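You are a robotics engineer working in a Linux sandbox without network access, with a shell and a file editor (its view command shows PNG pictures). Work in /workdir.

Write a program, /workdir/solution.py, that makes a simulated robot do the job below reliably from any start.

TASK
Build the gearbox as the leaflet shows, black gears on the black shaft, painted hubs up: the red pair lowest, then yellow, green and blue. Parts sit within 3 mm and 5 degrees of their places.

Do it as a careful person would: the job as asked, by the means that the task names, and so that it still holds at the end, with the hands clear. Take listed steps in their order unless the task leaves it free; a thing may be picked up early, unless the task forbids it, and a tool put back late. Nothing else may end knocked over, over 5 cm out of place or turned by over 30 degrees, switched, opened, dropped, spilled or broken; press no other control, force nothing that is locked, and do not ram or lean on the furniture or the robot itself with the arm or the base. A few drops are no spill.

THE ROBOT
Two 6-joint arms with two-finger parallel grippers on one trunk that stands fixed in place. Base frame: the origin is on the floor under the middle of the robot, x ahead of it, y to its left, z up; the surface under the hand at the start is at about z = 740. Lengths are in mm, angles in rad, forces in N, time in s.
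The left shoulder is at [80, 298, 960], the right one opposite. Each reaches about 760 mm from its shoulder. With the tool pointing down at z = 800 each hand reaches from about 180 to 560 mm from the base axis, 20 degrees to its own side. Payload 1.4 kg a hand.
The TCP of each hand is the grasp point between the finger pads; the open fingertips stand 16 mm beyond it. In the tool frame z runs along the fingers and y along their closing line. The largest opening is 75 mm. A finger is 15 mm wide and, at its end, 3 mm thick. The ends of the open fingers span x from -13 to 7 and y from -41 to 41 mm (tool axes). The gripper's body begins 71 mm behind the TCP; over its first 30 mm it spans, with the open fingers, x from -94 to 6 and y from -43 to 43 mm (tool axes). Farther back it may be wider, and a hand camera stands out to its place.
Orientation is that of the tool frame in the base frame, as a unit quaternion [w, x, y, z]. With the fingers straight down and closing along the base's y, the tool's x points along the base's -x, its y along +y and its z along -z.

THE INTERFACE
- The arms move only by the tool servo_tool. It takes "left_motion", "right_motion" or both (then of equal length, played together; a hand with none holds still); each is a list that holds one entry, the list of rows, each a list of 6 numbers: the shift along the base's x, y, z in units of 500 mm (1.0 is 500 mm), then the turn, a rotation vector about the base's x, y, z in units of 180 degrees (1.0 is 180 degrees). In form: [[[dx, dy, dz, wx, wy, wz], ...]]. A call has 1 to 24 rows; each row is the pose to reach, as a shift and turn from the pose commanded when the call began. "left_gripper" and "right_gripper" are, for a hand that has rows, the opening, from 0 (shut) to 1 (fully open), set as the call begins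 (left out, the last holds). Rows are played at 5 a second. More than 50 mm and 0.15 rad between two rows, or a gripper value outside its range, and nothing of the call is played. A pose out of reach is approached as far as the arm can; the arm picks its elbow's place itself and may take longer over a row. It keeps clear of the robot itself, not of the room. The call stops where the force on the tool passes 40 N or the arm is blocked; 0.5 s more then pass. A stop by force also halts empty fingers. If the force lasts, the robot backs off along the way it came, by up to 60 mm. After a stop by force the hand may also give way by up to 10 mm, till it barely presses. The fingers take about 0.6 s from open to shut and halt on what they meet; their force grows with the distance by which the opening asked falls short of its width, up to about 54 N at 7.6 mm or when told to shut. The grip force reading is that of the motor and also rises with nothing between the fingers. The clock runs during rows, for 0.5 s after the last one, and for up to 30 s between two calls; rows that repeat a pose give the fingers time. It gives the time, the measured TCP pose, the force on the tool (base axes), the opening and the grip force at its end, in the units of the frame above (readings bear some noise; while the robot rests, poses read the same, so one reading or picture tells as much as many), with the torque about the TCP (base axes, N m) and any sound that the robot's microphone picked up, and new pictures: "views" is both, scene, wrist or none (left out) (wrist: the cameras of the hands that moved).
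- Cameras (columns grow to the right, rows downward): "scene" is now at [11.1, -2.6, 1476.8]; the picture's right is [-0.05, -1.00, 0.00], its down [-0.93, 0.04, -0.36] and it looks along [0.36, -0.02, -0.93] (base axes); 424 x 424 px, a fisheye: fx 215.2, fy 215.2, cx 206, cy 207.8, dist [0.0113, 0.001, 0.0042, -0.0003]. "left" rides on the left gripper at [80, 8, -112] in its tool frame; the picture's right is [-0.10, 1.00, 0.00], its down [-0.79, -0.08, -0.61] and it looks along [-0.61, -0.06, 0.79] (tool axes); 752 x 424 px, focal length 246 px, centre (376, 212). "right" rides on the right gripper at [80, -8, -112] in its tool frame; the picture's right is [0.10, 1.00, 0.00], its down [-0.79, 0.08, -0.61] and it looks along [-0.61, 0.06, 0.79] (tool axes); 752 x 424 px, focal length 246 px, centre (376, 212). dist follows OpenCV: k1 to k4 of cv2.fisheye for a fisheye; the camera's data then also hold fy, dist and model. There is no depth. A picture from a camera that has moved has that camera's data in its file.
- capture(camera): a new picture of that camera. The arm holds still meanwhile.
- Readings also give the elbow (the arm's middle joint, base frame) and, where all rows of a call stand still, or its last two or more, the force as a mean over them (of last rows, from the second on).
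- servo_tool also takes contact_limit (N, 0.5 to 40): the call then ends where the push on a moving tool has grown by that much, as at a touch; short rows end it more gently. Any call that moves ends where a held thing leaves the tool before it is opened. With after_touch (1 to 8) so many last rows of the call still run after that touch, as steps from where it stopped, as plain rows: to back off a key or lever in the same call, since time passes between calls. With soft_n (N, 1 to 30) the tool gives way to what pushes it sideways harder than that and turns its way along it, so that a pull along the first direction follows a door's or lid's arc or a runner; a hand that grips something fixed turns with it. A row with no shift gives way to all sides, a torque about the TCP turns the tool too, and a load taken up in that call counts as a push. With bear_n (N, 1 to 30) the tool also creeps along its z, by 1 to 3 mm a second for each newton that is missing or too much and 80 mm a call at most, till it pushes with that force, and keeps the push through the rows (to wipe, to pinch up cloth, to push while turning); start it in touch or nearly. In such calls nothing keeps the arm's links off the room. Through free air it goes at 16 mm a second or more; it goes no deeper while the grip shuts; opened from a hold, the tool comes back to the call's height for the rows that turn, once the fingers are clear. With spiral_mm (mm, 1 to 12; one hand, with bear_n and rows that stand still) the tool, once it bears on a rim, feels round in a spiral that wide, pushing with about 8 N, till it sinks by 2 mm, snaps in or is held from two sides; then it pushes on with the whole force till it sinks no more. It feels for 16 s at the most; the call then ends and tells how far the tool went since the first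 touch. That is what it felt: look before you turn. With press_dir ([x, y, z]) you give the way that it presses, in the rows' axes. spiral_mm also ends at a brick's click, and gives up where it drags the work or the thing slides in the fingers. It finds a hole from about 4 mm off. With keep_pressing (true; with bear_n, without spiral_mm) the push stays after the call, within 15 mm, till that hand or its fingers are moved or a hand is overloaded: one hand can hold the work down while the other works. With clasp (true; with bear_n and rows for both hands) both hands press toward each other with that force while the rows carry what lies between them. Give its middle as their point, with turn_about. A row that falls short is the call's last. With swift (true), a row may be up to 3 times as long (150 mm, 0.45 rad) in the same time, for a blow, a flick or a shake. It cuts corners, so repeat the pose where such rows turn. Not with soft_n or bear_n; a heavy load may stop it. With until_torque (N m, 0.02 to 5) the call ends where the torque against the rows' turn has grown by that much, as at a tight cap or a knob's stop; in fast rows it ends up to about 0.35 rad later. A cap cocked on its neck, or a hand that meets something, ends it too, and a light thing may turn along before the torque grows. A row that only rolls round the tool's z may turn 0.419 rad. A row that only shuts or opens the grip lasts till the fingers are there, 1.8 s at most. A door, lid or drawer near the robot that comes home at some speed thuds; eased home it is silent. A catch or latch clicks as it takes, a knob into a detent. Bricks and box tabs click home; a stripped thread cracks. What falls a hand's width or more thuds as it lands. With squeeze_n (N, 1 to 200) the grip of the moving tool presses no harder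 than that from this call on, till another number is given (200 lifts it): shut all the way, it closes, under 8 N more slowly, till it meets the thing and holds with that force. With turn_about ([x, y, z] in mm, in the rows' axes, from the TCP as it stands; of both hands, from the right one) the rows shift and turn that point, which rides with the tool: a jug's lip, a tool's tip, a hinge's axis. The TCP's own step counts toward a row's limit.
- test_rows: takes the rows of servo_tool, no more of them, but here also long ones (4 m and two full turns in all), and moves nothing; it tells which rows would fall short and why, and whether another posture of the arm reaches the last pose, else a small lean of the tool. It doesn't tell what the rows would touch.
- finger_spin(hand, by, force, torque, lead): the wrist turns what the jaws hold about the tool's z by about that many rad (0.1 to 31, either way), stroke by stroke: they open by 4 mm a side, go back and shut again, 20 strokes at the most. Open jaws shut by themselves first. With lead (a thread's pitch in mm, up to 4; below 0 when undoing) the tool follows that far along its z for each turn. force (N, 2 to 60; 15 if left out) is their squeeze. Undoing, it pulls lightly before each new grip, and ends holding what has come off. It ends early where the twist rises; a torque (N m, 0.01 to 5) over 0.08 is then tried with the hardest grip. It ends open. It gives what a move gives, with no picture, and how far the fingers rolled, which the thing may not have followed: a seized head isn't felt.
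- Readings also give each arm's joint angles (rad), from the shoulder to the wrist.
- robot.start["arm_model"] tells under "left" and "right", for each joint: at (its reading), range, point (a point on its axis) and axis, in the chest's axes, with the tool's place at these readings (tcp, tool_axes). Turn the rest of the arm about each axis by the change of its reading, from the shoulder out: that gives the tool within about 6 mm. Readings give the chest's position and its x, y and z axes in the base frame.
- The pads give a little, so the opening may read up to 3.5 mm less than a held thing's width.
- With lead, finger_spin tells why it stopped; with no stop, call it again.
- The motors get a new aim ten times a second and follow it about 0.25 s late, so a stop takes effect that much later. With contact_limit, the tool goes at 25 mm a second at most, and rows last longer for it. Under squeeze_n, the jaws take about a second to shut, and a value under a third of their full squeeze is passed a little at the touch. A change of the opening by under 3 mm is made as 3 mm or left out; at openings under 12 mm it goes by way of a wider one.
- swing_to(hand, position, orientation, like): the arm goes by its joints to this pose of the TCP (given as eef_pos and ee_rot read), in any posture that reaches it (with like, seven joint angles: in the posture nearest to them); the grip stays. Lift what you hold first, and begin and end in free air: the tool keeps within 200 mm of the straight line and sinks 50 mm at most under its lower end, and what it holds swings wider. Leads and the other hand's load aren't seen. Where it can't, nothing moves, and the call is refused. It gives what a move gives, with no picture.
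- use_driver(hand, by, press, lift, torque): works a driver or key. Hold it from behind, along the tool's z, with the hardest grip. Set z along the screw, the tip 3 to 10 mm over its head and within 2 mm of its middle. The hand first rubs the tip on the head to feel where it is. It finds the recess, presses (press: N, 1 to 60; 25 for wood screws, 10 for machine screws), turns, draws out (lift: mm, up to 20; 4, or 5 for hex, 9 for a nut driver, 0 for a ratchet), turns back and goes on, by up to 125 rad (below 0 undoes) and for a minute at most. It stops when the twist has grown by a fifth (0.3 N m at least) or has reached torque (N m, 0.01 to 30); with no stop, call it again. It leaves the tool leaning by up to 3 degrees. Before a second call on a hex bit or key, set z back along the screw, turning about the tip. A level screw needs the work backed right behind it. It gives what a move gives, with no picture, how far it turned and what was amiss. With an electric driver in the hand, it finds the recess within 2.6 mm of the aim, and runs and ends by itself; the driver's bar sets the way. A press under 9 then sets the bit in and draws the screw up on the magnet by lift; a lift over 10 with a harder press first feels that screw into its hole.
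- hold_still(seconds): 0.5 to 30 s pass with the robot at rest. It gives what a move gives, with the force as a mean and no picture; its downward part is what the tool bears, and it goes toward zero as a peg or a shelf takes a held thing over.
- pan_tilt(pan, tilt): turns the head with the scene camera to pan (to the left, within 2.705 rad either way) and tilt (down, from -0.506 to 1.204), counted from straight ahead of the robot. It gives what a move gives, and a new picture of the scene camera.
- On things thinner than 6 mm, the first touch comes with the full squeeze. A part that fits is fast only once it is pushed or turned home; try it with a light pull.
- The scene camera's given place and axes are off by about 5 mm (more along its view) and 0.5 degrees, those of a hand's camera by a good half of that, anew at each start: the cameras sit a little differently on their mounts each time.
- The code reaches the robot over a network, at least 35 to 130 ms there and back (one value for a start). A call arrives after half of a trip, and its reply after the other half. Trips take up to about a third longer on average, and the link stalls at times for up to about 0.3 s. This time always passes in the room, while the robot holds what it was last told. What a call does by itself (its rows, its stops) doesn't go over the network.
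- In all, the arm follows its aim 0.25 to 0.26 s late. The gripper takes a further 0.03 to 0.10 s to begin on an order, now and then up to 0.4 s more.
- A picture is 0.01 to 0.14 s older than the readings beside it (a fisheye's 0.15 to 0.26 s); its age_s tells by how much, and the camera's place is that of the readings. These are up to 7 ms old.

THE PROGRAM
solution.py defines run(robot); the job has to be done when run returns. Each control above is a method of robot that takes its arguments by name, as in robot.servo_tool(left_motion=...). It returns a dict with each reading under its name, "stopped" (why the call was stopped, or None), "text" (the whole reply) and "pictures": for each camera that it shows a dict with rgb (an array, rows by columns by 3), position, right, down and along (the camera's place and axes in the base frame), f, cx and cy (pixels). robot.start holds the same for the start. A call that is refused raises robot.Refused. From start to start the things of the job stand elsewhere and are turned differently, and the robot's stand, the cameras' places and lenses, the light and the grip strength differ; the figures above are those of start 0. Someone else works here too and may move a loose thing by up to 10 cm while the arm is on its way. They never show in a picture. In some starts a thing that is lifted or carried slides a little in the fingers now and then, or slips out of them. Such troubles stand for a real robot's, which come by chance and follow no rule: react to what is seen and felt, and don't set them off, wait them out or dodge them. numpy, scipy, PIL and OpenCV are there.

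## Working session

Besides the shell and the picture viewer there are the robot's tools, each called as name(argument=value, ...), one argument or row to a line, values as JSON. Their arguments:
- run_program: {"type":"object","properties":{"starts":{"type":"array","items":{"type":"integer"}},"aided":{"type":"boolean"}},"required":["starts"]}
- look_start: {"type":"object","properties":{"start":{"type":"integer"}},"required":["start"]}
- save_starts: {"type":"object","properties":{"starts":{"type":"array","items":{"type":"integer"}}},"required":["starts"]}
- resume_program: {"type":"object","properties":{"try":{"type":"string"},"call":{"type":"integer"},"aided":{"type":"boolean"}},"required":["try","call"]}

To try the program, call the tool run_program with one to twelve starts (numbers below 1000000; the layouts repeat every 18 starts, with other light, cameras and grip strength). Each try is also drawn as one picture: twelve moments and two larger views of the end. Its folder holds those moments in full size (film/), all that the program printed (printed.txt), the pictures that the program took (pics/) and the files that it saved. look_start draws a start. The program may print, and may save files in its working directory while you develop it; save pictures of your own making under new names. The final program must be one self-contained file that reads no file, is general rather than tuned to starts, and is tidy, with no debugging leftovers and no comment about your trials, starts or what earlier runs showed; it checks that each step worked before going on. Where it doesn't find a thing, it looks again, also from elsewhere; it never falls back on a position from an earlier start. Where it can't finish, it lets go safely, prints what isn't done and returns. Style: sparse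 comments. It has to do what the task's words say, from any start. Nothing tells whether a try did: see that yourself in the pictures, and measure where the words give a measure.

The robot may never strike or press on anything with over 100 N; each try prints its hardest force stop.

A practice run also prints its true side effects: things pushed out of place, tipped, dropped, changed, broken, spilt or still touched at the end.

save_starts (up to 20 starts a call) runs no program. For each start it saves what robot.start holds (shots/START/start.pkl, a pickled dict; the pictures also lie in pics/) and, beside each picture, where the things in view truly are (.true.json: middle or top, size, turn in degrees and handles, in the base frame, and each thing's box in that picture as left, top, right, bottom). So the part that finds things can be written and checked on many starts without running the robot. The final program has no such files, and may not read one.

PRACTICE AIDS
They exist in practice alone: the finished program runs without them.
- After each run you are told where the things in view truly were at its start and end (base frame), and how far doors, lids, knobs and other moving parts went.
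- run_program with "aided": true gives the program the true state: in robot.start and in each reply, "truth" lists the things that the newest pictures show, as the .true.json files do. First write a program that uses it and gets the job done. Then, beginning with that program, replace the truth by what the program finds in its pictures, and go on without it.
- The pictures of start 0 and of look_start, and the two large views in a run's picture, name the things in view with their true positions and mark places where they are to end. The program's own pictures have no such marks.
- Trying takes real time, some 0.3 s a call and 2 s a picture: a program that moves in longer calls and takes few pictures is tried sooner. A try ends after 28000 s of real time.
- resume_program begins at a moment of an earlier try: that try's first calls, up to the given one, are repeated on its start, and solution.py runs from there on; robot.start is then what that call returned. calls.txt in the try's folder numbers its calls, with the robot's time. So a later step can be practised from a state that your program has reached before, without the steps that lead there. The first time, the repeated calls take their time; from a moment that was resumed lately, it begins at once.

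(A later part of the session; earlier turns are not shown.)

run_program(
  starts=[65,67,68,69,70,87,88,91,94,99,101,104],
  aided=true,
)

```text
start 65: the program ran to its end; ended at 985 s after 430 calls; force stops 0; side effects: none; picture: runs/029_start65/film.png
truly, at the start (base frame, mm): ball bearing middle [551.0, 193.0, 759.0], turned -103.0 degrees; main shaft middle [624.0, 110.0, 804.0], turned -90.0 degrees; dowel pin middle [558.0, 148.0, 765.0], turned 84.0 degrees; ball bearing middle [334.0, -241.0, 756.0], turned 60.0 degrees; output shaft middle [624.0, -190.0, 801.0], turned -90.0 degrees; dowel pin middle [582.0, -435.0, 765.0], turned 156.0 degrees; smallest black gear middle [371.0, 173.0, 760.0], turned -164.0 degrees; largest silver gear middle [331.0, -326.0, 758.0], turned -127.0 degrees; small black gear middle [470.0, 241.0, 760.0], turned -94.0 degrees; large silver gear middle [331.0, -146.0, 757.0], turned -27.0 degrees; large black gear middle [605.0, 361.0, 760.0], turned 100.0 degrees; small silver gear middle [637.0, -429.0, 760.0], turned -172.0 degrees; largest black gear middle [459.0, 183.0, 760.0], turned -120.0 degrees; smallest silver gear middle [473.0, -384.0, 760.0], turned 83.0 degrees; shift drum middle [541.0, -392.0, 799.0], turned 25.0 degrees; end plate middle [459.0, 311.0, 770.0], turned 0.0 degrees
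truly, at the end (base frame, mm): ball bearing middle [519.0, -19.0, 783.0], turned -136.0 degrees; main shaft middle [519.0, -19.0, 818.0], turned -111.0 degrees; dowel pin middle [519.0, 34.0, 846.0], turned 74.0 degrees; output shaft middle [519.0, -61.0, 815.0], turned -72.0 degrees; dowel pin middle [519.0, -114.0, 846.0], turned -168.0 degrees; smallest black gear middle [519.0, -19.0, 795.0], turned 134.0 degrees; largest silver gear middle [519.0, -61.0, 795.0], turned -50.0 degrees; small black gear middle [519.0, -19.0, 808.0], turned -90.0 degrees; large silver gear middle [519.0, -61.0, 808.0], turned 43.0 degrees; large black gear middle [519.0, -19.0, 821.0], turned 42.0 degrees; small silver gear middle [519.0, -61.0, 821.0], turned -125.0 degrees; largest black gear middle [519.0, -18.0, 834.0], turned -142.0 degrees; smallest silver gear middle [519.0, -61.0, 834.0], turned 149.0 degrees; shift drum middle [569.0, -40.0, 814.0], turned 85.0 degrees; end plate middle [541.0, -40.0, 851.0], turned -90.0 degrees
The gearbox is built.

start 67: the program ran to its end; ended at 1092 s after 355 calls; force stops 0; side effects: none; picture: runs/029_start67/film.png
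truly, at the start (base frame, mm): ball bearing middle [521.0, 94.0, 759.0], turned -28.0 degrees; main shaft middle [624.0, 60.0, 804.0], turned -90.0 degrees; dowel pin middle [377.0, 21.0, 765.0], turned -159.0 degrees; ball bearing middle [462.0, -241.0, 759.0], turned 30.0 degrees; output shaft middle [624.0, -240.0, 801.0], turned -90.0 degrees; thrust washer middle [624.0, -315.0, 763.0], turned -90.0 degrees; dowel pin middle [480.0, -450.0, 765.0], turned 8.0 degrees; smallest black gear middle [572.0, 103.0, 760.0], turned 10.0 degrees; largest silver gear middle [538.0, -432.0, 760.0], turned 164.0 degrees; small black gear middle [640.0, 216.0, 760.0], turned -88.0 degrees; large silver gear middle [404.0, -80.0, 760.0], turned 147.0 degrees; large black gear middle [458.0, 57.0, 760.0], turned 12.0 degrees; small silver gear middle [531.0, -230.0, 760.0], turned -176.0 degrees; largest black gear middle [332.0, 165.0, 757.0], turned -66.0 degrees; smallest silver gear middle [444.0, -323.0, 760.0], turned 114.0 degrees; shift drum middle [354.0, -337.0, 799.0], turned -76.0 degrees
truly, at the end (base frame, mm): ball bearing middle [519.0, -69.0, 783.0], turned -48.0 degrees; main shaft middle [549.0, -94.0, 785.0], turned 10.0 degrees; thrust washer middle [624.0, 135.0, 763.0], turned -90.0 degrees; ball bearing middle [519.0, -111.0, 783.0], turned 81.0 degrees; output shaft middle [624.0, -240.0, 801.0], turned -90.0 degrees; thrust washer middle [624.0, -315.0, 763.0], turned -90.0 degrees; dowel pin middle [480.0, -450.0, 765.0], turned 8.0 degrees; smallest black gear middle [572.0, 103.0, 760.0], turned 10.0 degrees; largest silver gear middle [538.0, -432.0, 760.0], turned 164.0 degrees; small black gear middle [640.0, 216.0, 760.0], turned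 -88.0 degrees; large silver gear middle [404.0, -80.0, 760.0], turned 147.0 degrees; large black gear middle [458.0, 57.0, 760.0], turned 12.0 degrees; small silver gear middle [531.0, -230.0, 760.0], turned -176.0 degrees; largest black gear middle [332.0, 165.0, 757.0], turned -66.0 degrees; smallest silver gear middle [444.0, -323.0, 760.0], turned 114.0 degrees; shift drum middle [354.0, -337.0, 799.0], turned -76.0 degrees
Setback: the black shaft is not in its place
Setback: the black shaft is not in its place
Setback: no black shaft is in sight
Setback: no black shaft is in sight
Setback: no black shaft is in sight
Setback: no black shaft is in sight
Setback: no black shaft is in sight
Setback: no black shaft is in sight
Setback: no black shaft is in sight
Not fitted (no black shaft is in sight): black shaft, silver shaft, black gear with the red hub, silver gear with the red hub, black gear with the yellow hub, silver gear with the yellow hub, black gear with the green hub, silver gear with the green hub, black gear with the blue hub, silver gear with the blue hub, thrust washer, thrust washer, shift drum, dowel pin, dowel pin, end plate

start 68: the program ran to its end; ended at 1064 s after 413 calls; force stops 0; side effects: none; picture: runs/029_start68/film.png
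truly, at the start (base frame, mm): ball bearing middle [516.0, 281.0, 759.0], turned -9.0 degrees; main shaft middle [624.0, 160.0, 804.0], turned -90.0 degrees; thrust washer middle [624.0, 235.0, 763.0], turned -90.0 degrees; dowel pin middle [441.0, 174.0, 765.0], turned -54.0 degrees; ball bearing middle [352.0, -103.0, 759.0], turned -33.0 degrees; output shaft middle [624.0, -140.0, 801.0], turned -90.0 degrees; thrust washer middle [624.0, -215.0, 763.0], turned -90.0 degrees; dowel pin middle [386.0, -174.0, 765.0], turned -145.0 degrees; smallest black gear middle [394.0, 277.0, 760.0], turned 120.0 degrees; largest silver gear middle [324.0, -197.0, 756.0], turned 127.0 degrees; small black gear middle [346.0, 216.0, 760.0], turned 104.0 degrees; large silver gear middle [351.0, -22.0, 760.0], turned 171.0 degrees; large black gear middle [543.0, 207.0, 760.0], turned -165.0 degrees; small silver gear middle [479.0, -340.0, 760.0], turned -155.0 degrees; largest black gear middle [340.0, 129.0, 760.0], turned 66.0 degrees; smallest silver gear middle [436.0, -265.0, 760.0], turned -37.0 degrees
truly, at the end (base frame, mm): thrust washer middle [624.0, 235.0, 763.0], turned -90.0 degrees; dowel pin middle [441.0, 174.0, 765.0], turned -54.0 degrees; ball bearing middle [519.0, -11.0, 783.0], turned -16.0 degrees; output shaft middle [514.0, -6.0, 796.0], turned -60.0 degrees; thrust washer middle [624.0, -215.0, 763.0], turned -90.0 degrees; dowel pin middle [386.0, -174.0, 765.0], turned -145.0 degrees; largest silver gear middle [542.0, -30.0, 788.0], turned -135.0 degrees; small black gear middle [346.0, 216.0, 760.0], turned 104.0 degrees; large silver gear middle [351.0, -22.0, 760.0], turned 171.0 degrees; large black gear middle [543.0, 207.0, 760.0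], turned -165.0 degrees; small silver gear middle [479.0, -340.0, 760.0], turned -155.0 degrees; largest black gear middle [340.0, 129.0, 760.0], turned 66.0 degrees; smallest silver gear middle [436.0, -265.0, 760.0], turned -37.0 degrees; shift drum middle [574.0, -329.0, 799.0], turned 134.0 degrees; end plate middle [459.0, 361.0, 770.0], turned 0.0 degrees
The silver shaft shows only faintly in its place, but nowhere else.
Setback: the silver gear with the red hub is not all the way down
Setback: the silver gear with the red hub is not all the way down
Setback: the silver gear with the red hub is not all the way down
Setback: the silver gear with the red hub is not all the way down
Setback: the silver gear with the red hub is not all the way down
Setback: the silver gear with the red hub is not in its place
Setback: the silver gear with the red hub is not where it was seen
Setback: no silver gear with the red hub is in sight
Setback: the silver gear with the red hub is not where it was seen
Not fitted (the silver gear with the red hub is not where it was seen): silver gear with the red hub, black gear with the yellow hub, silver gear with the yellow hub, black gear with the green hub, silver gear with the green hub, black gear with the blue hub, silver gear with the blue hub, thrust washer, thrust washer, shift drum, dowel pin, dowel pin, end plate

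start 69: the program ran to its end; ended at 892 s after 396 calls; force stops 0; side effects: none; picture: runs/029_start69/film.png
truly, at the start (base frame, mm): ball bearing middle [560.0, 248.0, 759.0], turned -56.0 degrees; main shaft middle [624.0, 160.0, 804.0], turned -90.0 degrees; thrust washer middle [624.0, 235.0, 763.0], turned -90.0 degrees; dowel pin middle [434.0, 100.0, 765.0], turned 78.0 degrees; ball bearing middle [362.0, -13.0, 759.0], turned 121.0 degrees; output shaft middle [624.0, -140.0, 801.0], turned -90.0 degrees; dowel pin middle [392.0, 31.0, 765.0], turned 103.0 degrees; smallest black gear middle [356.0, 280.0, 760.0], turned 133.0 degrees; largest silver gear middle [425.0, -325.0, 760.0], turned 137.0 degrees; small black gear middle [331.0, 183.0, 755.0], turned 93.0 degrees; large silver gear middle [549.0, -155.0, 760.0], turned -90.0 degrees; large black gear middle [374.0, 101.0, 760.0], turned 51.0 degrees; small silver gear middle [458.0, -199.0, 760.0], turned -164.0 degrees; largest black gear middle [433.0, 198.0, 760.0], turned 1.0 degrees; smallest silver gear middle [346.0, -256.0, 760.0], turned -169.0 degrees; shift drum middle [527.0, -310.0, 799.0], turned 165.0 degrees
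truly, at the end (base frame, mm): main shaft middle [519.0, 31.0, 818.0], turned -110.0 degrees; dowel pin middle [519.0, 84.0, 846.0], turned 74.0 degrees; output shaft middle [519.0, -11.0, 815.0], turned -71.0 degrees; dowel pin middle [519.0, -64.0, 846.0], turned 94.0 degrees; largest silver gear middle [519.0, -11.0, 795.0], turned -144.0 degrees; large silver gear middle [519.0, -11.0, 808.0], turned -43.0 degrees; large black gear middle [520.0, 31.0, 821.0], turned 31.0 degrees; small silver gear middle [519.0, -11.0, 821.0], turned -127.0 degrees; largest black gear middle [520.0, 31.0, 834.0], turned -31.0 degrees; smallest silver gear middle [519.0, -11.0, 834.0], turned -122.0 degrees; shift drum middle [569.0, 10.0, 814.0], turned -140.0 degrees; end plate middle [540.0, 10.0, 851.0], turned -90.0 degrees
The gearbox is built.

start 70: the program ran to its end; ended at 884 s after 395 calls; force stops 0; side effects: none; picture: runs/029_start70/film.png
truly, at the start (base frame, mm): ball bearing middle [465.0, 181.0, 759.0], turned -166.0 degrees; main shaft middle [624.0, 110.0, 804.0], turned -90.0 degrees; dowel pin middle [581.0, 280.0, 765.0], turned 22.0 degrees; ball bearing middle [363.0, -138.0, 759.0], turned -150.0 degrees; output shaft middle [624.0, -190.0, 801.0], turned -90.0 degrees; dowel pin middle [543.0, -394.0, 765.0], turned 111.0 degrees; smallest black gear middle [653.0, 295.0, 760.0], turned -46.0 degrees; largest silver gear middle [528.0, -247.0, 760.0], turned 64.0 degrees; small black gear middle [538.0, 197.0, 760.0], turned -141.0 degrees; large silver gear middle [391.0, -51.0, 760.0], turned -24.0 degrees; large black gear middle [386.0, 129.0, 760.0], turned -28.0 degrees; small silver gear middle [565.0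, -344.0, 760.0], turned 5.0 degrees; largest black gear middle [548.0, 135.0, 760.0], turned 41.0 degrees; smallest silver gear middle [420.0, -215.0, 760.0], turned -11.0 degrees; shift drum middle [675.0, -344.0, 785.0], turned 73.0 degrees; end plate middle [459.0, 311.0, 770.0], turned 0.0 degrees
truly, at the end (base frame, mm): ball bearing middle [519.0, -19.0, 783.0], turned 158.0 degrees; main shaft middle [519.0, -19.0, 818.0], turned -110.0 degrees; dowel pin middle [519.0, 34.0, 846.0], turned -3.0 degrees; output shaft middle [519.0, -61.0, 815.0], turned -70.0 degrees; dowel pin middle [519.0, -114.0, 846.0], turned 144.0 degrees; smallest black gear middle [519.0, -19.0, 795.0], turned -105.0 degrees; largest silver gear middle [519.0, -61.0, 795.0], turned 124.0 degrees; small black gear middle [519.0, -19.0, 808.0], turned 173.0 degrees; large silver gear middle [519.0, -61.0, 808.0], turned 6.0 degrees; small silver gear middle [519.0, -62.0, 821.0], turned 70.0 degrees; largest black gear middle [519.0, -19.0, 834.0], turned 21.0 degrees; smallest silver gear middle [519.0, -61.0, 834.0], turned 22.0 degrees; shift drum middle [569.0, -40.0, 814.0], turned 118.0 degrees; end plate middle [541.0, -40.0, 851.0], turned -90.0 degrees
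Setback: the ball bearing has shifted in the fingers
The gearbox is built.

start 87: the program ran to its end; ended at 884 s after 399 calls; force stops 0; side effects: none; picture: runs/029_start87/film.png
truly, at the start (base frame, mm): ball bearing middle [560.0, 248.0, 759.0], turned -56.0 degrees; main shaft middle [624.0, 160.0, 804.0], turned -90.0 degrees; thrust washer middle [624.0, 235.0, 763.0], turned -90.0 degrees; dowel pin middle [434.0, 100.0, 765.0], turned 78.0 degrees; ball bearing middle [362.0, -13.0, 759.0], turned 121.0 degrees; output shaft middle [624.0, -140.0, 801.0], turned -90.0 degrees; thrust washer middle [624.0, -215.0, 763.0], turned -90.0 degrees; dowel pin middle [392.0, 31.0, 765.0], turned 103.0 degrees; smallest black gear middle [356.0, 280.0, 760.0], turned 133.0 degrees; largest silver gear middle [425.0, -325.0, 760.0], turned 137.0 degrees; small black gear middle [331.0, 183.0, 755.0], turned 93.0 degrees; large silver gear middle [549.0, -155.0, 760.0], turned -90.0 degrees; large black gear middle [374.0, 101.0, 760.0], turned 51.0 degrees; small silver gear middle [458.0, -199.0, 760.0], turned -164.0 degrees; largest black gear middle [433.0, 198.0, 760.0], turned 1.0 degrees; smallest silver gear middle [346.0, -256.0, 760.0], turned -169.0 degrees
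truly, at the end (base frame, mm): main shaft middle [519.0, 31.0, 818.0], turned -110.0 degrees; dowel pin middle [519.0, 84.0, 846.0], turned 73.0 degrees; output shaft middle [519.0, -11.0, 815.0], turned -71.0 degrees; dowel pin middle [519.0, -64.0, 846.0], turned 86.0 degrees; largest silver gear middle [520.0, -11.0, 795.0], turned -144.0 degrees; large silver gear middle [520.0, -11.0, 808.0], turned -45.0 degrees; large black gear middle [519.0, 32.0, 821.0], turned 36.0 degrees; small silver gear middle [520.0, -11.0, 821.0], turned -123.0 degrees; largest black gear middle [519.0, 32.0, 834.0], turned -26.0 degrees; smallest silver gear middle [520.0, -11.0, 834.0], turned -123.0 degrees; shift drum middle [569.0, 10.0, 814.0], turned -145.0 degrees; end plate middle [540.0, 10.0, 851.0], turned -90.0 degrees
The gearbox is built.

start 88: the program ran to its end; ended at 897 s after 393 calls; force stops 0; side effects: none; picture: runs/029_start88/film.png
truly, at the start (base frame, mm): ball bearing middle [465.0, 181.0, 759.0], turned -166.0 degrees; main shaft middle [624.0, 110.0, 804.0], turned -90.0 degrees; dowel pin middle [581.0, 280.0, 765.0], turned 22.0 degrees; ball bearing middle [363.0, -138.0, 759.0], turned -150.0 degrees; output shaft middle [624.0, -190.0, 801.0], turned -90.0 degrees; dowel pin middle [543.0, -394.0, 765.0], turned 111.0 degrees; smallest black gear middle [653.0, 295.0, 760.0], turned -46.0 degrees; largest silver gear middle [528.0, -247.0, 760.0], turned 64.0 degrees; small black gear middle [538.0, 197.0, 760.0], turned -141.0 degrees; large silver gear middle [391.0, -51.0, 760.0], turned -24.0 degrees; large black gear middle [386.0, 129.0, 760.0], turned -28.0 degrees; small silver gear middle [565.0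, -344.0, 760.0], turned 5.0 degrees; largest black gear middle [548.0, 135.0, 760.0], turned 41.0 degrees; smallest silver gear middle [420.0, -215.0, 760.0], turned -11.0 degrees; shift drum middle [675.0, -344.0, 785.0], turned 73.0 degrees; end plate middle [459.0, 311.0, 770.0], turned 0.0 degrees
truly, at the end (base frame, mm): ball bearing middle [520.0, -20.0, 783.0], turned 165.0 degrees; main shaft middle [520.0, -19.0, 818.0], turned -109.0 degrees; dowel pin middle [519.0, 34.0, 846.0], turned -1.0 degrees; output shaft middle [519.0, -61.0, 815.0], turned -70.0 degrees; dowel pin middle [520.0, -115.0, 847.0], turned 146.0 degrees; smallest black gear middle [520.0, -20.0, 795.0], turned -105.0 degrees; largest silver gear middle [519.0, -62.0, 795.0], turned 129.0 degrees; small black gear middle [520.0, -19.0, 808.0], turned 175.0 degrees; large silver gear middle [519.0, -62.0, 808.0], turned 5.0 degrees; large black gear middle [520.0, -19.0, 821.0], turned -50.0 degrees; small silver gear middle [519.0, -62.0, 821.0], turned 63.0 degrees; largest black gear middle [520.0, -19.0, 834.0], turned 16.0 degrees; smallest silver gear middle [519.0, -62.0, 834.0], turned 15.0 degrees; shift drum middle [569.0, -41.0, 814.0], turned -39.0 degrees; end plate middle [541.0, -41.0, 851.0], turned -90.0 degrees
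Setback: stopped in row 6 (right hand): the held thing left the tool
Setback: stopped in row 6 (right hand): the held thing left the tool
The gearbox is built.

start 91: the program ran to its end; ended at 1003 s after 444 calls; force stops 0; side effects: none; picture: runs/029_start91/film.png
truly, at the start (base frame, mm): ball bearing middle [384.0, -34.0, 759.0], turned -76.0 degrees; main shaft middle [624.0, 60.0, 804.0], turned -90.0 degrees; dowel pin middle [484.0, 145.0, 765.0], turned -2.0 degrees; ball bearing middle [375.0, -168.0, 759.0], turned 155.0 degrees; output shaft middle [624.0, -240.0, 801.0], turned -90.0 degrees; thrust washer middle [624.0, -315.0, 763.0], turned -90.0 degrees; dowel pin middle [325.0, -338.0, 751.0], turned -61.0 degrees; smallest black gear middle [431.0, 342.0, 752.0], turned 178.0 degrees; largest silver gear middle [506.0, -414.0, 760.0], turned 102.0 degrees; small black gear middle [448.0, 50.0, 760.0], turned 76.0 degrees; large silver gear middle [345.0, -395.0, 760.0], turned 36.0 degrees; large black gear middle [586.0, 281.0, 760.0], turned -38.0 degrees; small silver gear middle [681.0, -432.0, 756.0], turned -70.0 degrees; largest black gear middle [354.0, 47.0, 760.0], turned -36.0 degrees; smallest silver gear middle [327.0, -243.0, 755.0], turned 15.0 degrees; shift drum middle [585.0, -503.0, 799.0], turned 4.0 degrees
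truly, at the end (base frame, mm): ball bearing middle [519.0, -69.0, 783.0], turned 165.0 degrees; main shaft middle [519.0, -69.0, 818.0], turned -110.0 degrees; thrust washer middle [519.0, -69.0, 842.0], turned -118.0 degrees; output shaft middle [519.0, -111.0, 815.0], turned -80.0 degrees; thrust washer middle [519.0, -111.0, 842.0], turned -70.0 degrees; dowel pin middle [519.0, -164.0, 846.0], turned -37.0 degrees; smallest black gear middle [519.0, -69.0, 795.0], turned -92.0 degrees; largest silver gear middle [519.0, -111.0, 795.0], turned -175.0 degrees; small black gear middle [519.0, -69.0, 808.0], turned 97.0 degrees; large silver gear middle [519.0, -111.0, 808.0], turned 125.0 degrees; large black gear middle [518.0, -69.0, 821.0], turned -90.0 degrees; small silver gear middle [519.0, -111.0, 821.0], turned -17.0 degrees; largest black gear middle [518.0, -69.0, 834.0], turned -53.0 degrees; smallest silver gear middle [519.0, -111.0, 834.0], turned 79.0 degrees; shift drum middle [569.0, -90.0, 814.0], turned 30.0 degrees; end plate middle [539.0, -90.0, 851.0], turned -90.0 degrees
Setback: the fingers missed the black gear with the red hub
Setback: the fingers missed the silver gear with the green hub
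The gearbox is built.

start 94: the program ran to its end; ended at 965 s after 427 calls; force stops 0; side effects: none; picture: runs/029_start94/film.png
truly, at the start (base frame, mm): ball bearing middle [520.0, 231.0, 759.0], turned -176.0 degrees; main shaft middle [674.0, 160.0, 804.0], turned -90.0 degrees; thrust washer middle [674.0, 235.0, 763.0], turned -90.0 degrees; dowel pin middle [407.0, 211.0, 765.0], turned -169.0 degrees; ball bearing middle [382.0, -4.0, 755.0], turned -179.0 degrees; thrust washer middle [674.0, -215.0, 763.0], turned -90.0 degrees; dowel pin middle [454.0, 19.0, 765.0], turned 35.0 degrees; smallest black gear middle [437.0, 278.0, 760.0], turned 83.0 degrees; largest silver gear middle [524.0, -339.0, 760.0], turned -43.0 degrees; small black gear middle [709.0, 372.0, 760.0], turned 76.0 degrees; large silver gear middle [384.0, -242.0, 759.0], turned -26.0 degrees; large black gear middle [544.0, 167.0, 760.0], turned 47.0 degrees; small silver gear middle [624.0, -296.0, 760.0], turned 59.0 degrees; largest black gear middle [410.0, 96.0, 760.0], turned -117.0 degrees; smallest silver gear middle [734.0, -351.0, 754.0], turned 105.0 degrees; shift drum middle [460.0, -188.0, 799.0], turned 44.0 degrees
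truly, at the end (base frame, mm): main shaft middle [569.0, 31.0, 818.0], turned -110.0 degrees; dowel pin middle [569.0, 84.0, 846.0], turned -175.0 degrees; output shaft middle [569.0, -11.0, 815.0], turned -79.0 degrees; dowel pin middle [569.0, -64.0, 846.0], turned 22.0 degrees; largest silver gear middle [569.0, -11.0, 795.0], turned 25.0 degrees; large silver gear middle [569.0, -11.0, 808.0], turned 48.0 degrees; large black gear middle [569.0, 31.0, 821.0], turned -25.0 degrees; small silver gear middle [569.0, -11.0, 821.0], turned 105.0 degrees; largest black gear middle [569.0, 31.0, 834.0], turned -120.0 degrees; smallest silver gear middle [569.0, -11.0, 834.0], turned 159.0 degrees; shift drum middle [619.0, 10.0, 814.0], turned 67.0 degrees; end plate middle [591.0, 10.0, 851.0], turned -90.0 degrees
The gearbox is built.

start 99: the program ran to its end; ended at 1111 s after 467 calls; force stops 0; side effects: none; picture: runs/029_start99/film.png
truly, at the start (base frame, mm): ball bearing middle [415.0, 136.0, 759.0], turned 14.0 degrees; main shaft middle [624.0, 110.0, 804.0], turned -90.0 degrees; dowel pin middle [475.0, 139.0, 765.0], turned -99.0 degrees; ball bearing middle [395.0, -376.0, 759.0], turned -1.0 degrees; output shaft middle [624.0, -190.0, 801.0], turned -90.0 degrees; dowel pin middle [400.0, -72.0, 765.0], turned -159.0 degrees; smallest black gear middle [302.0, 192.0, 746.0], turned 88.0 degrees; largest silver gear middle [580.0, -434.0, 760.0], turned -148.0 degrees; small black gear middle [347.0, 28.0, 760.0], turned -15.0 degrees; large silver gear middle [402.0, -208.0, 760.0], turned 168.0 degrees; large black gear middle [601.0, 293.0, 760.0], turned -18.0 degrees; small silver gear middle [564.0,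 -230.0, 760.0], turned -138.0 degrees; largest black gear middle [572.0, 217.0, 760.0], turned 20.0 degrees; smallest silver gear middle [659.0, -77.0, 760.0], turned -7.0 degrees; shift drum middle [490.0, -381.0, 799.0], turned 66.0 degrees; end plate middle [459.0, 311.0, 770.0], turned 0.0 degrees
truly, at the end (base frame, mm): ball bearing middle [520.0, -19.0, 783.0], turned -123.0 degrees; main shaft middle [520.0, -19.0, 818.0], turned -108.0 degrees; dowel pin middle [520.0, 34.0, 847.0], turned -109.0 degrees; output shaft middle [520.0, -62.0, 815.0], turned -79.0 degrees; dowel pin middle [520.0, -114.0, 847.0], turned -169.0 degrees; smallest black gear middle [520.0, -19.0, 795.0], turned 36.0 degrees; largest silver gear middle [520.0, -62.0, 795.0], turned -71.0 degrees; small black gear middle [520.0, -19.0, 808.0], turned -37.0 degrees; large silver gear middle [520.0, -62.0, 808.0], turned -144.0 degrees; large black gear middle [521.0, -19.0, 821.0], turned -63.0 degrees; small silver gear middle [520.0, -62.0, 821.0], turned -86.0 degrees; largest black gear middle [521.0, -19.0, 834.0], turned -9.0 degrees; smallest silver gear middle [520.0, -62.0, 834.0], turned -2.0 degrees; shift drum middle [570.0, -40.0, 814.0], turned 123.0 degrees; end plate middle [541.0, -40.0, 851.0], turned -90.0 degrees
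Setback: stopped in row 8 (right hand): the held thing left the tool
Setback: the black gear with the yellow hub has moved
Setback: stopped in row 6 (left hand): the held thing left the tool
The gearbox is built.

start 101: the program ran to its end; ended at 987 s after 421 calls; force stops 0; side effects: none; picture: runs/029_start101/film.png
truly, at the start (base frame, mm): ball bearing middle [551.0, 193.0, 759.0], turned -103.0 degrees; main shaft middle [624.0, 110.0, 804.0], turned -90.0 degrees; dowel pin middle [558.0, 148.0, 765.0], turned 84.0 degrees; ball bearing middle [334.0, -241.0, 756.0], turned 60.0 degrees; output shaft middle [624.0, -190.0, 801.0], turned -90.0 degrees; dowel pin middle [582.0, -435.0, 765.0], turned 156.0 degrees; smallest black gear middle [371.0, 173.0, 760.0], turned -164.0 degrees; largest silver gear middle [331.0, -326.0, 758.0], turned -127.0 degrees; small black gear middle [470.0, 241.0, 760.0], turned -94.0 degrees; large silver gear middle [331.0, -146.0, 757.0], turned -27.0 degrees; large black gear middle [605.0, 361.0, 760.0], turned 100.0 degrees; small silver gear middle [637.0, -429.0, 760.0], turned -172.0 degrees; largest black gear middle [459.0, 183.0, 760.0], turned -120.0 degrees; smallest silver gear middle [473.0, -384.0, 760.0], turned 83.0 degrees; shift drum middle [541.0, -392.0, 799.0], turned 25.0 degrees; end plate middle [459.0, 311.0, 770.0], turned 0.0 degrees
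truly, at the end (base frame, mm): ball bearing middle [519.0, -19.0, 783.0], turned -139.0 degrees; main shaft middle [519.0, -19.0, 818.0], turned -111.0 degrees; dowel pin middle [519.0, 34.0, 846.0], turned 71.0 degrees; output shaft middle [519.0, -61.0, 815.0], turned -71.0 degrees; dowel pin middle [519.0, -114.0, 846.0], turned -171.0 degrees; smallest black gear middle [519.0, -19.0, 795.0], turned 138.0 degrees; largest silver gear middle [519.0, -60.0, 795.0], turned -68.0 degrees; small black gear middle [519.0, -19.0, 808.0], turned -88.0 degrees; large silver gear middle [519.0, -60.0, 808.0], turned 12.0 degrees; large black gear middle [519.0, -19.0, 821.0], turned 45.0 degrees; small silver gear middle [519.0, -61.0, 821.0], turned -120.0 degrees; largest black gear middle [519.0, -19.0, 834.0], turned -143.0 degrees; smallest silver gear middle [519.0, -60.0, 834.0], turned 146.0 degrees; shift drum middle [569.0, -40.0, 814.0], turned 83.0 degrees; end plate middle [541.0, -40.0, 851.0], turned -90.0 degrees
The gearbox is built.

start 104: the program ran to its end; ended at 931 s after 431 calls; force stops 0; side effects: none; picture: runs/029_start104/film.png
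truly, at the start (base frame, mm): ball bearing middle [516.0, 281.0, 759.0], turned -9.0 degrees; main shaft middle [624.0, 160.0, 804.0], turned -90.0 degrees; thrust washer middle [624.0, 235.0, 763.0], turned -90.0 degrees; dowel pin middle [441.0, 174.0, 765.0], turned -54.0 degrees; ball bearing middle [352.0, -103.0, 759.0], turned -33.0 degrees; output shaft middle [624.0, -140.0, 801.0], turned -90.0 degrees; thrust washer middle [624.0, -215.0, 763.0], turned -90.0 degrees; dowel pin middle [386.0, -174.0, 765.0], turned -145.0 degrees; smallest black gear middle [394.0, 277.0, 760.0], turned 120.0 degrees; largest silver gear middle [324.0, -197.0, 756.0], turned 127.0 degrees; small black gear middle [346.0, 216.0, 760.0], turned 104.0 degrees; large silver gear middle [351.0, -22.0, 760.0], turned 171.0 degrees; large black gear middle [543.0, 207.0, 760.0], turned -165.0 degrees; small silver gear middle [479.0, -340.0, 760.0], turned -155.0 degrees; largest black gear middle [340.0, 129.0, 760.0], turned 66.0 degrees; smallest silver gear middle [436.0, -265.0, 760.0], turned -37.0 degrees
truly, at the end (base frame, mm): main shaft middle [519.0, 31.0, 818.0], turned -111.0 degrees; dowel pin middle [520.0, 84.0, 846.0], turned -55.0 degrees; output shaft middle [519.0, -11.0, 815.0], turned -72.0 degrees; dowel pin middle [520.0, -64.0, 846.0], turned -135.0 degrees; largest silver gear middle [519.0, -11.0, 795.0], turned -166.0 degrees; large black gear middle [519.0, 31.0, 821.0], turned 158.0 degrees; small silver gear middle [520.0, -11.0, 821.0], turned -98.0 degrees; largest black gear middle [519.0, 31.0, 834.0], turned 54.0 degrees; smallest silver gear middle [520.0, -11.0, 834.0], turned 11.0 degrees; shift drum middle [570.0, 10.0, 814.0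], turned -176.0 degrees; end plate middle [541.0, 9.0, 851.0], turned -90.0 degrees
Setback: the black gear with the yellow hub has moved
The gearbox is built.
```

```bash
cd /workdir; ls; wc -l dev/*.py; cat tmp/lg.sh; cat tmp/fl.sh; ls runs | tail -30
```

```text
dev
old
olddev
pics
runs
shots
solution.py
start0
tmp
  201 dev/arm.py
   10 dev/dbg.py
  248 dev/detect.py
   52 dev/harness.py
  507 dev/job.py
   98 dev/kin.py
  233 dev/parts.py
  181 dev/plan.py
  330 dev/vision.py
 1860 total
#!/bin/bash
# lg.sh run from to
awk -F'[][]' -v a=$2 -v b=$3 '$2>=a && $2<=b' runs/$1/dbg.txt | grep -v "settle\|checkpoint" | sed 's/ gear with the//; s/\[ /[/g; s/ \]/]/g' | cut -c1-${4:-140}
#!/bin/bash
for r in "$@"; do echo "== $r spirals $(grep -c spiral runs/$r/dbg.txt)"; grep "FAILED\|left the tool\|Trace" runs/$r/dbg.txt | sed 's/ gear with the//; s/\[ /[/g; s/ \]/]/g; s/the arm was stopped//' | cut -c1-90; done
027_start58
027_start59
027_start60
027_start61
027_start62
027_start63
028_start64
028_start65
028_start66
028_start67
028_start68
028_start69
028_start70
028_start71
028_start82
028_start84
028_start85
028_start87
029_start101
029_start104
029_start65
029_start67
029_start68
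029_start69
029_start70
029_start87
029_start88
029_start91
029_start94
029_start99
```

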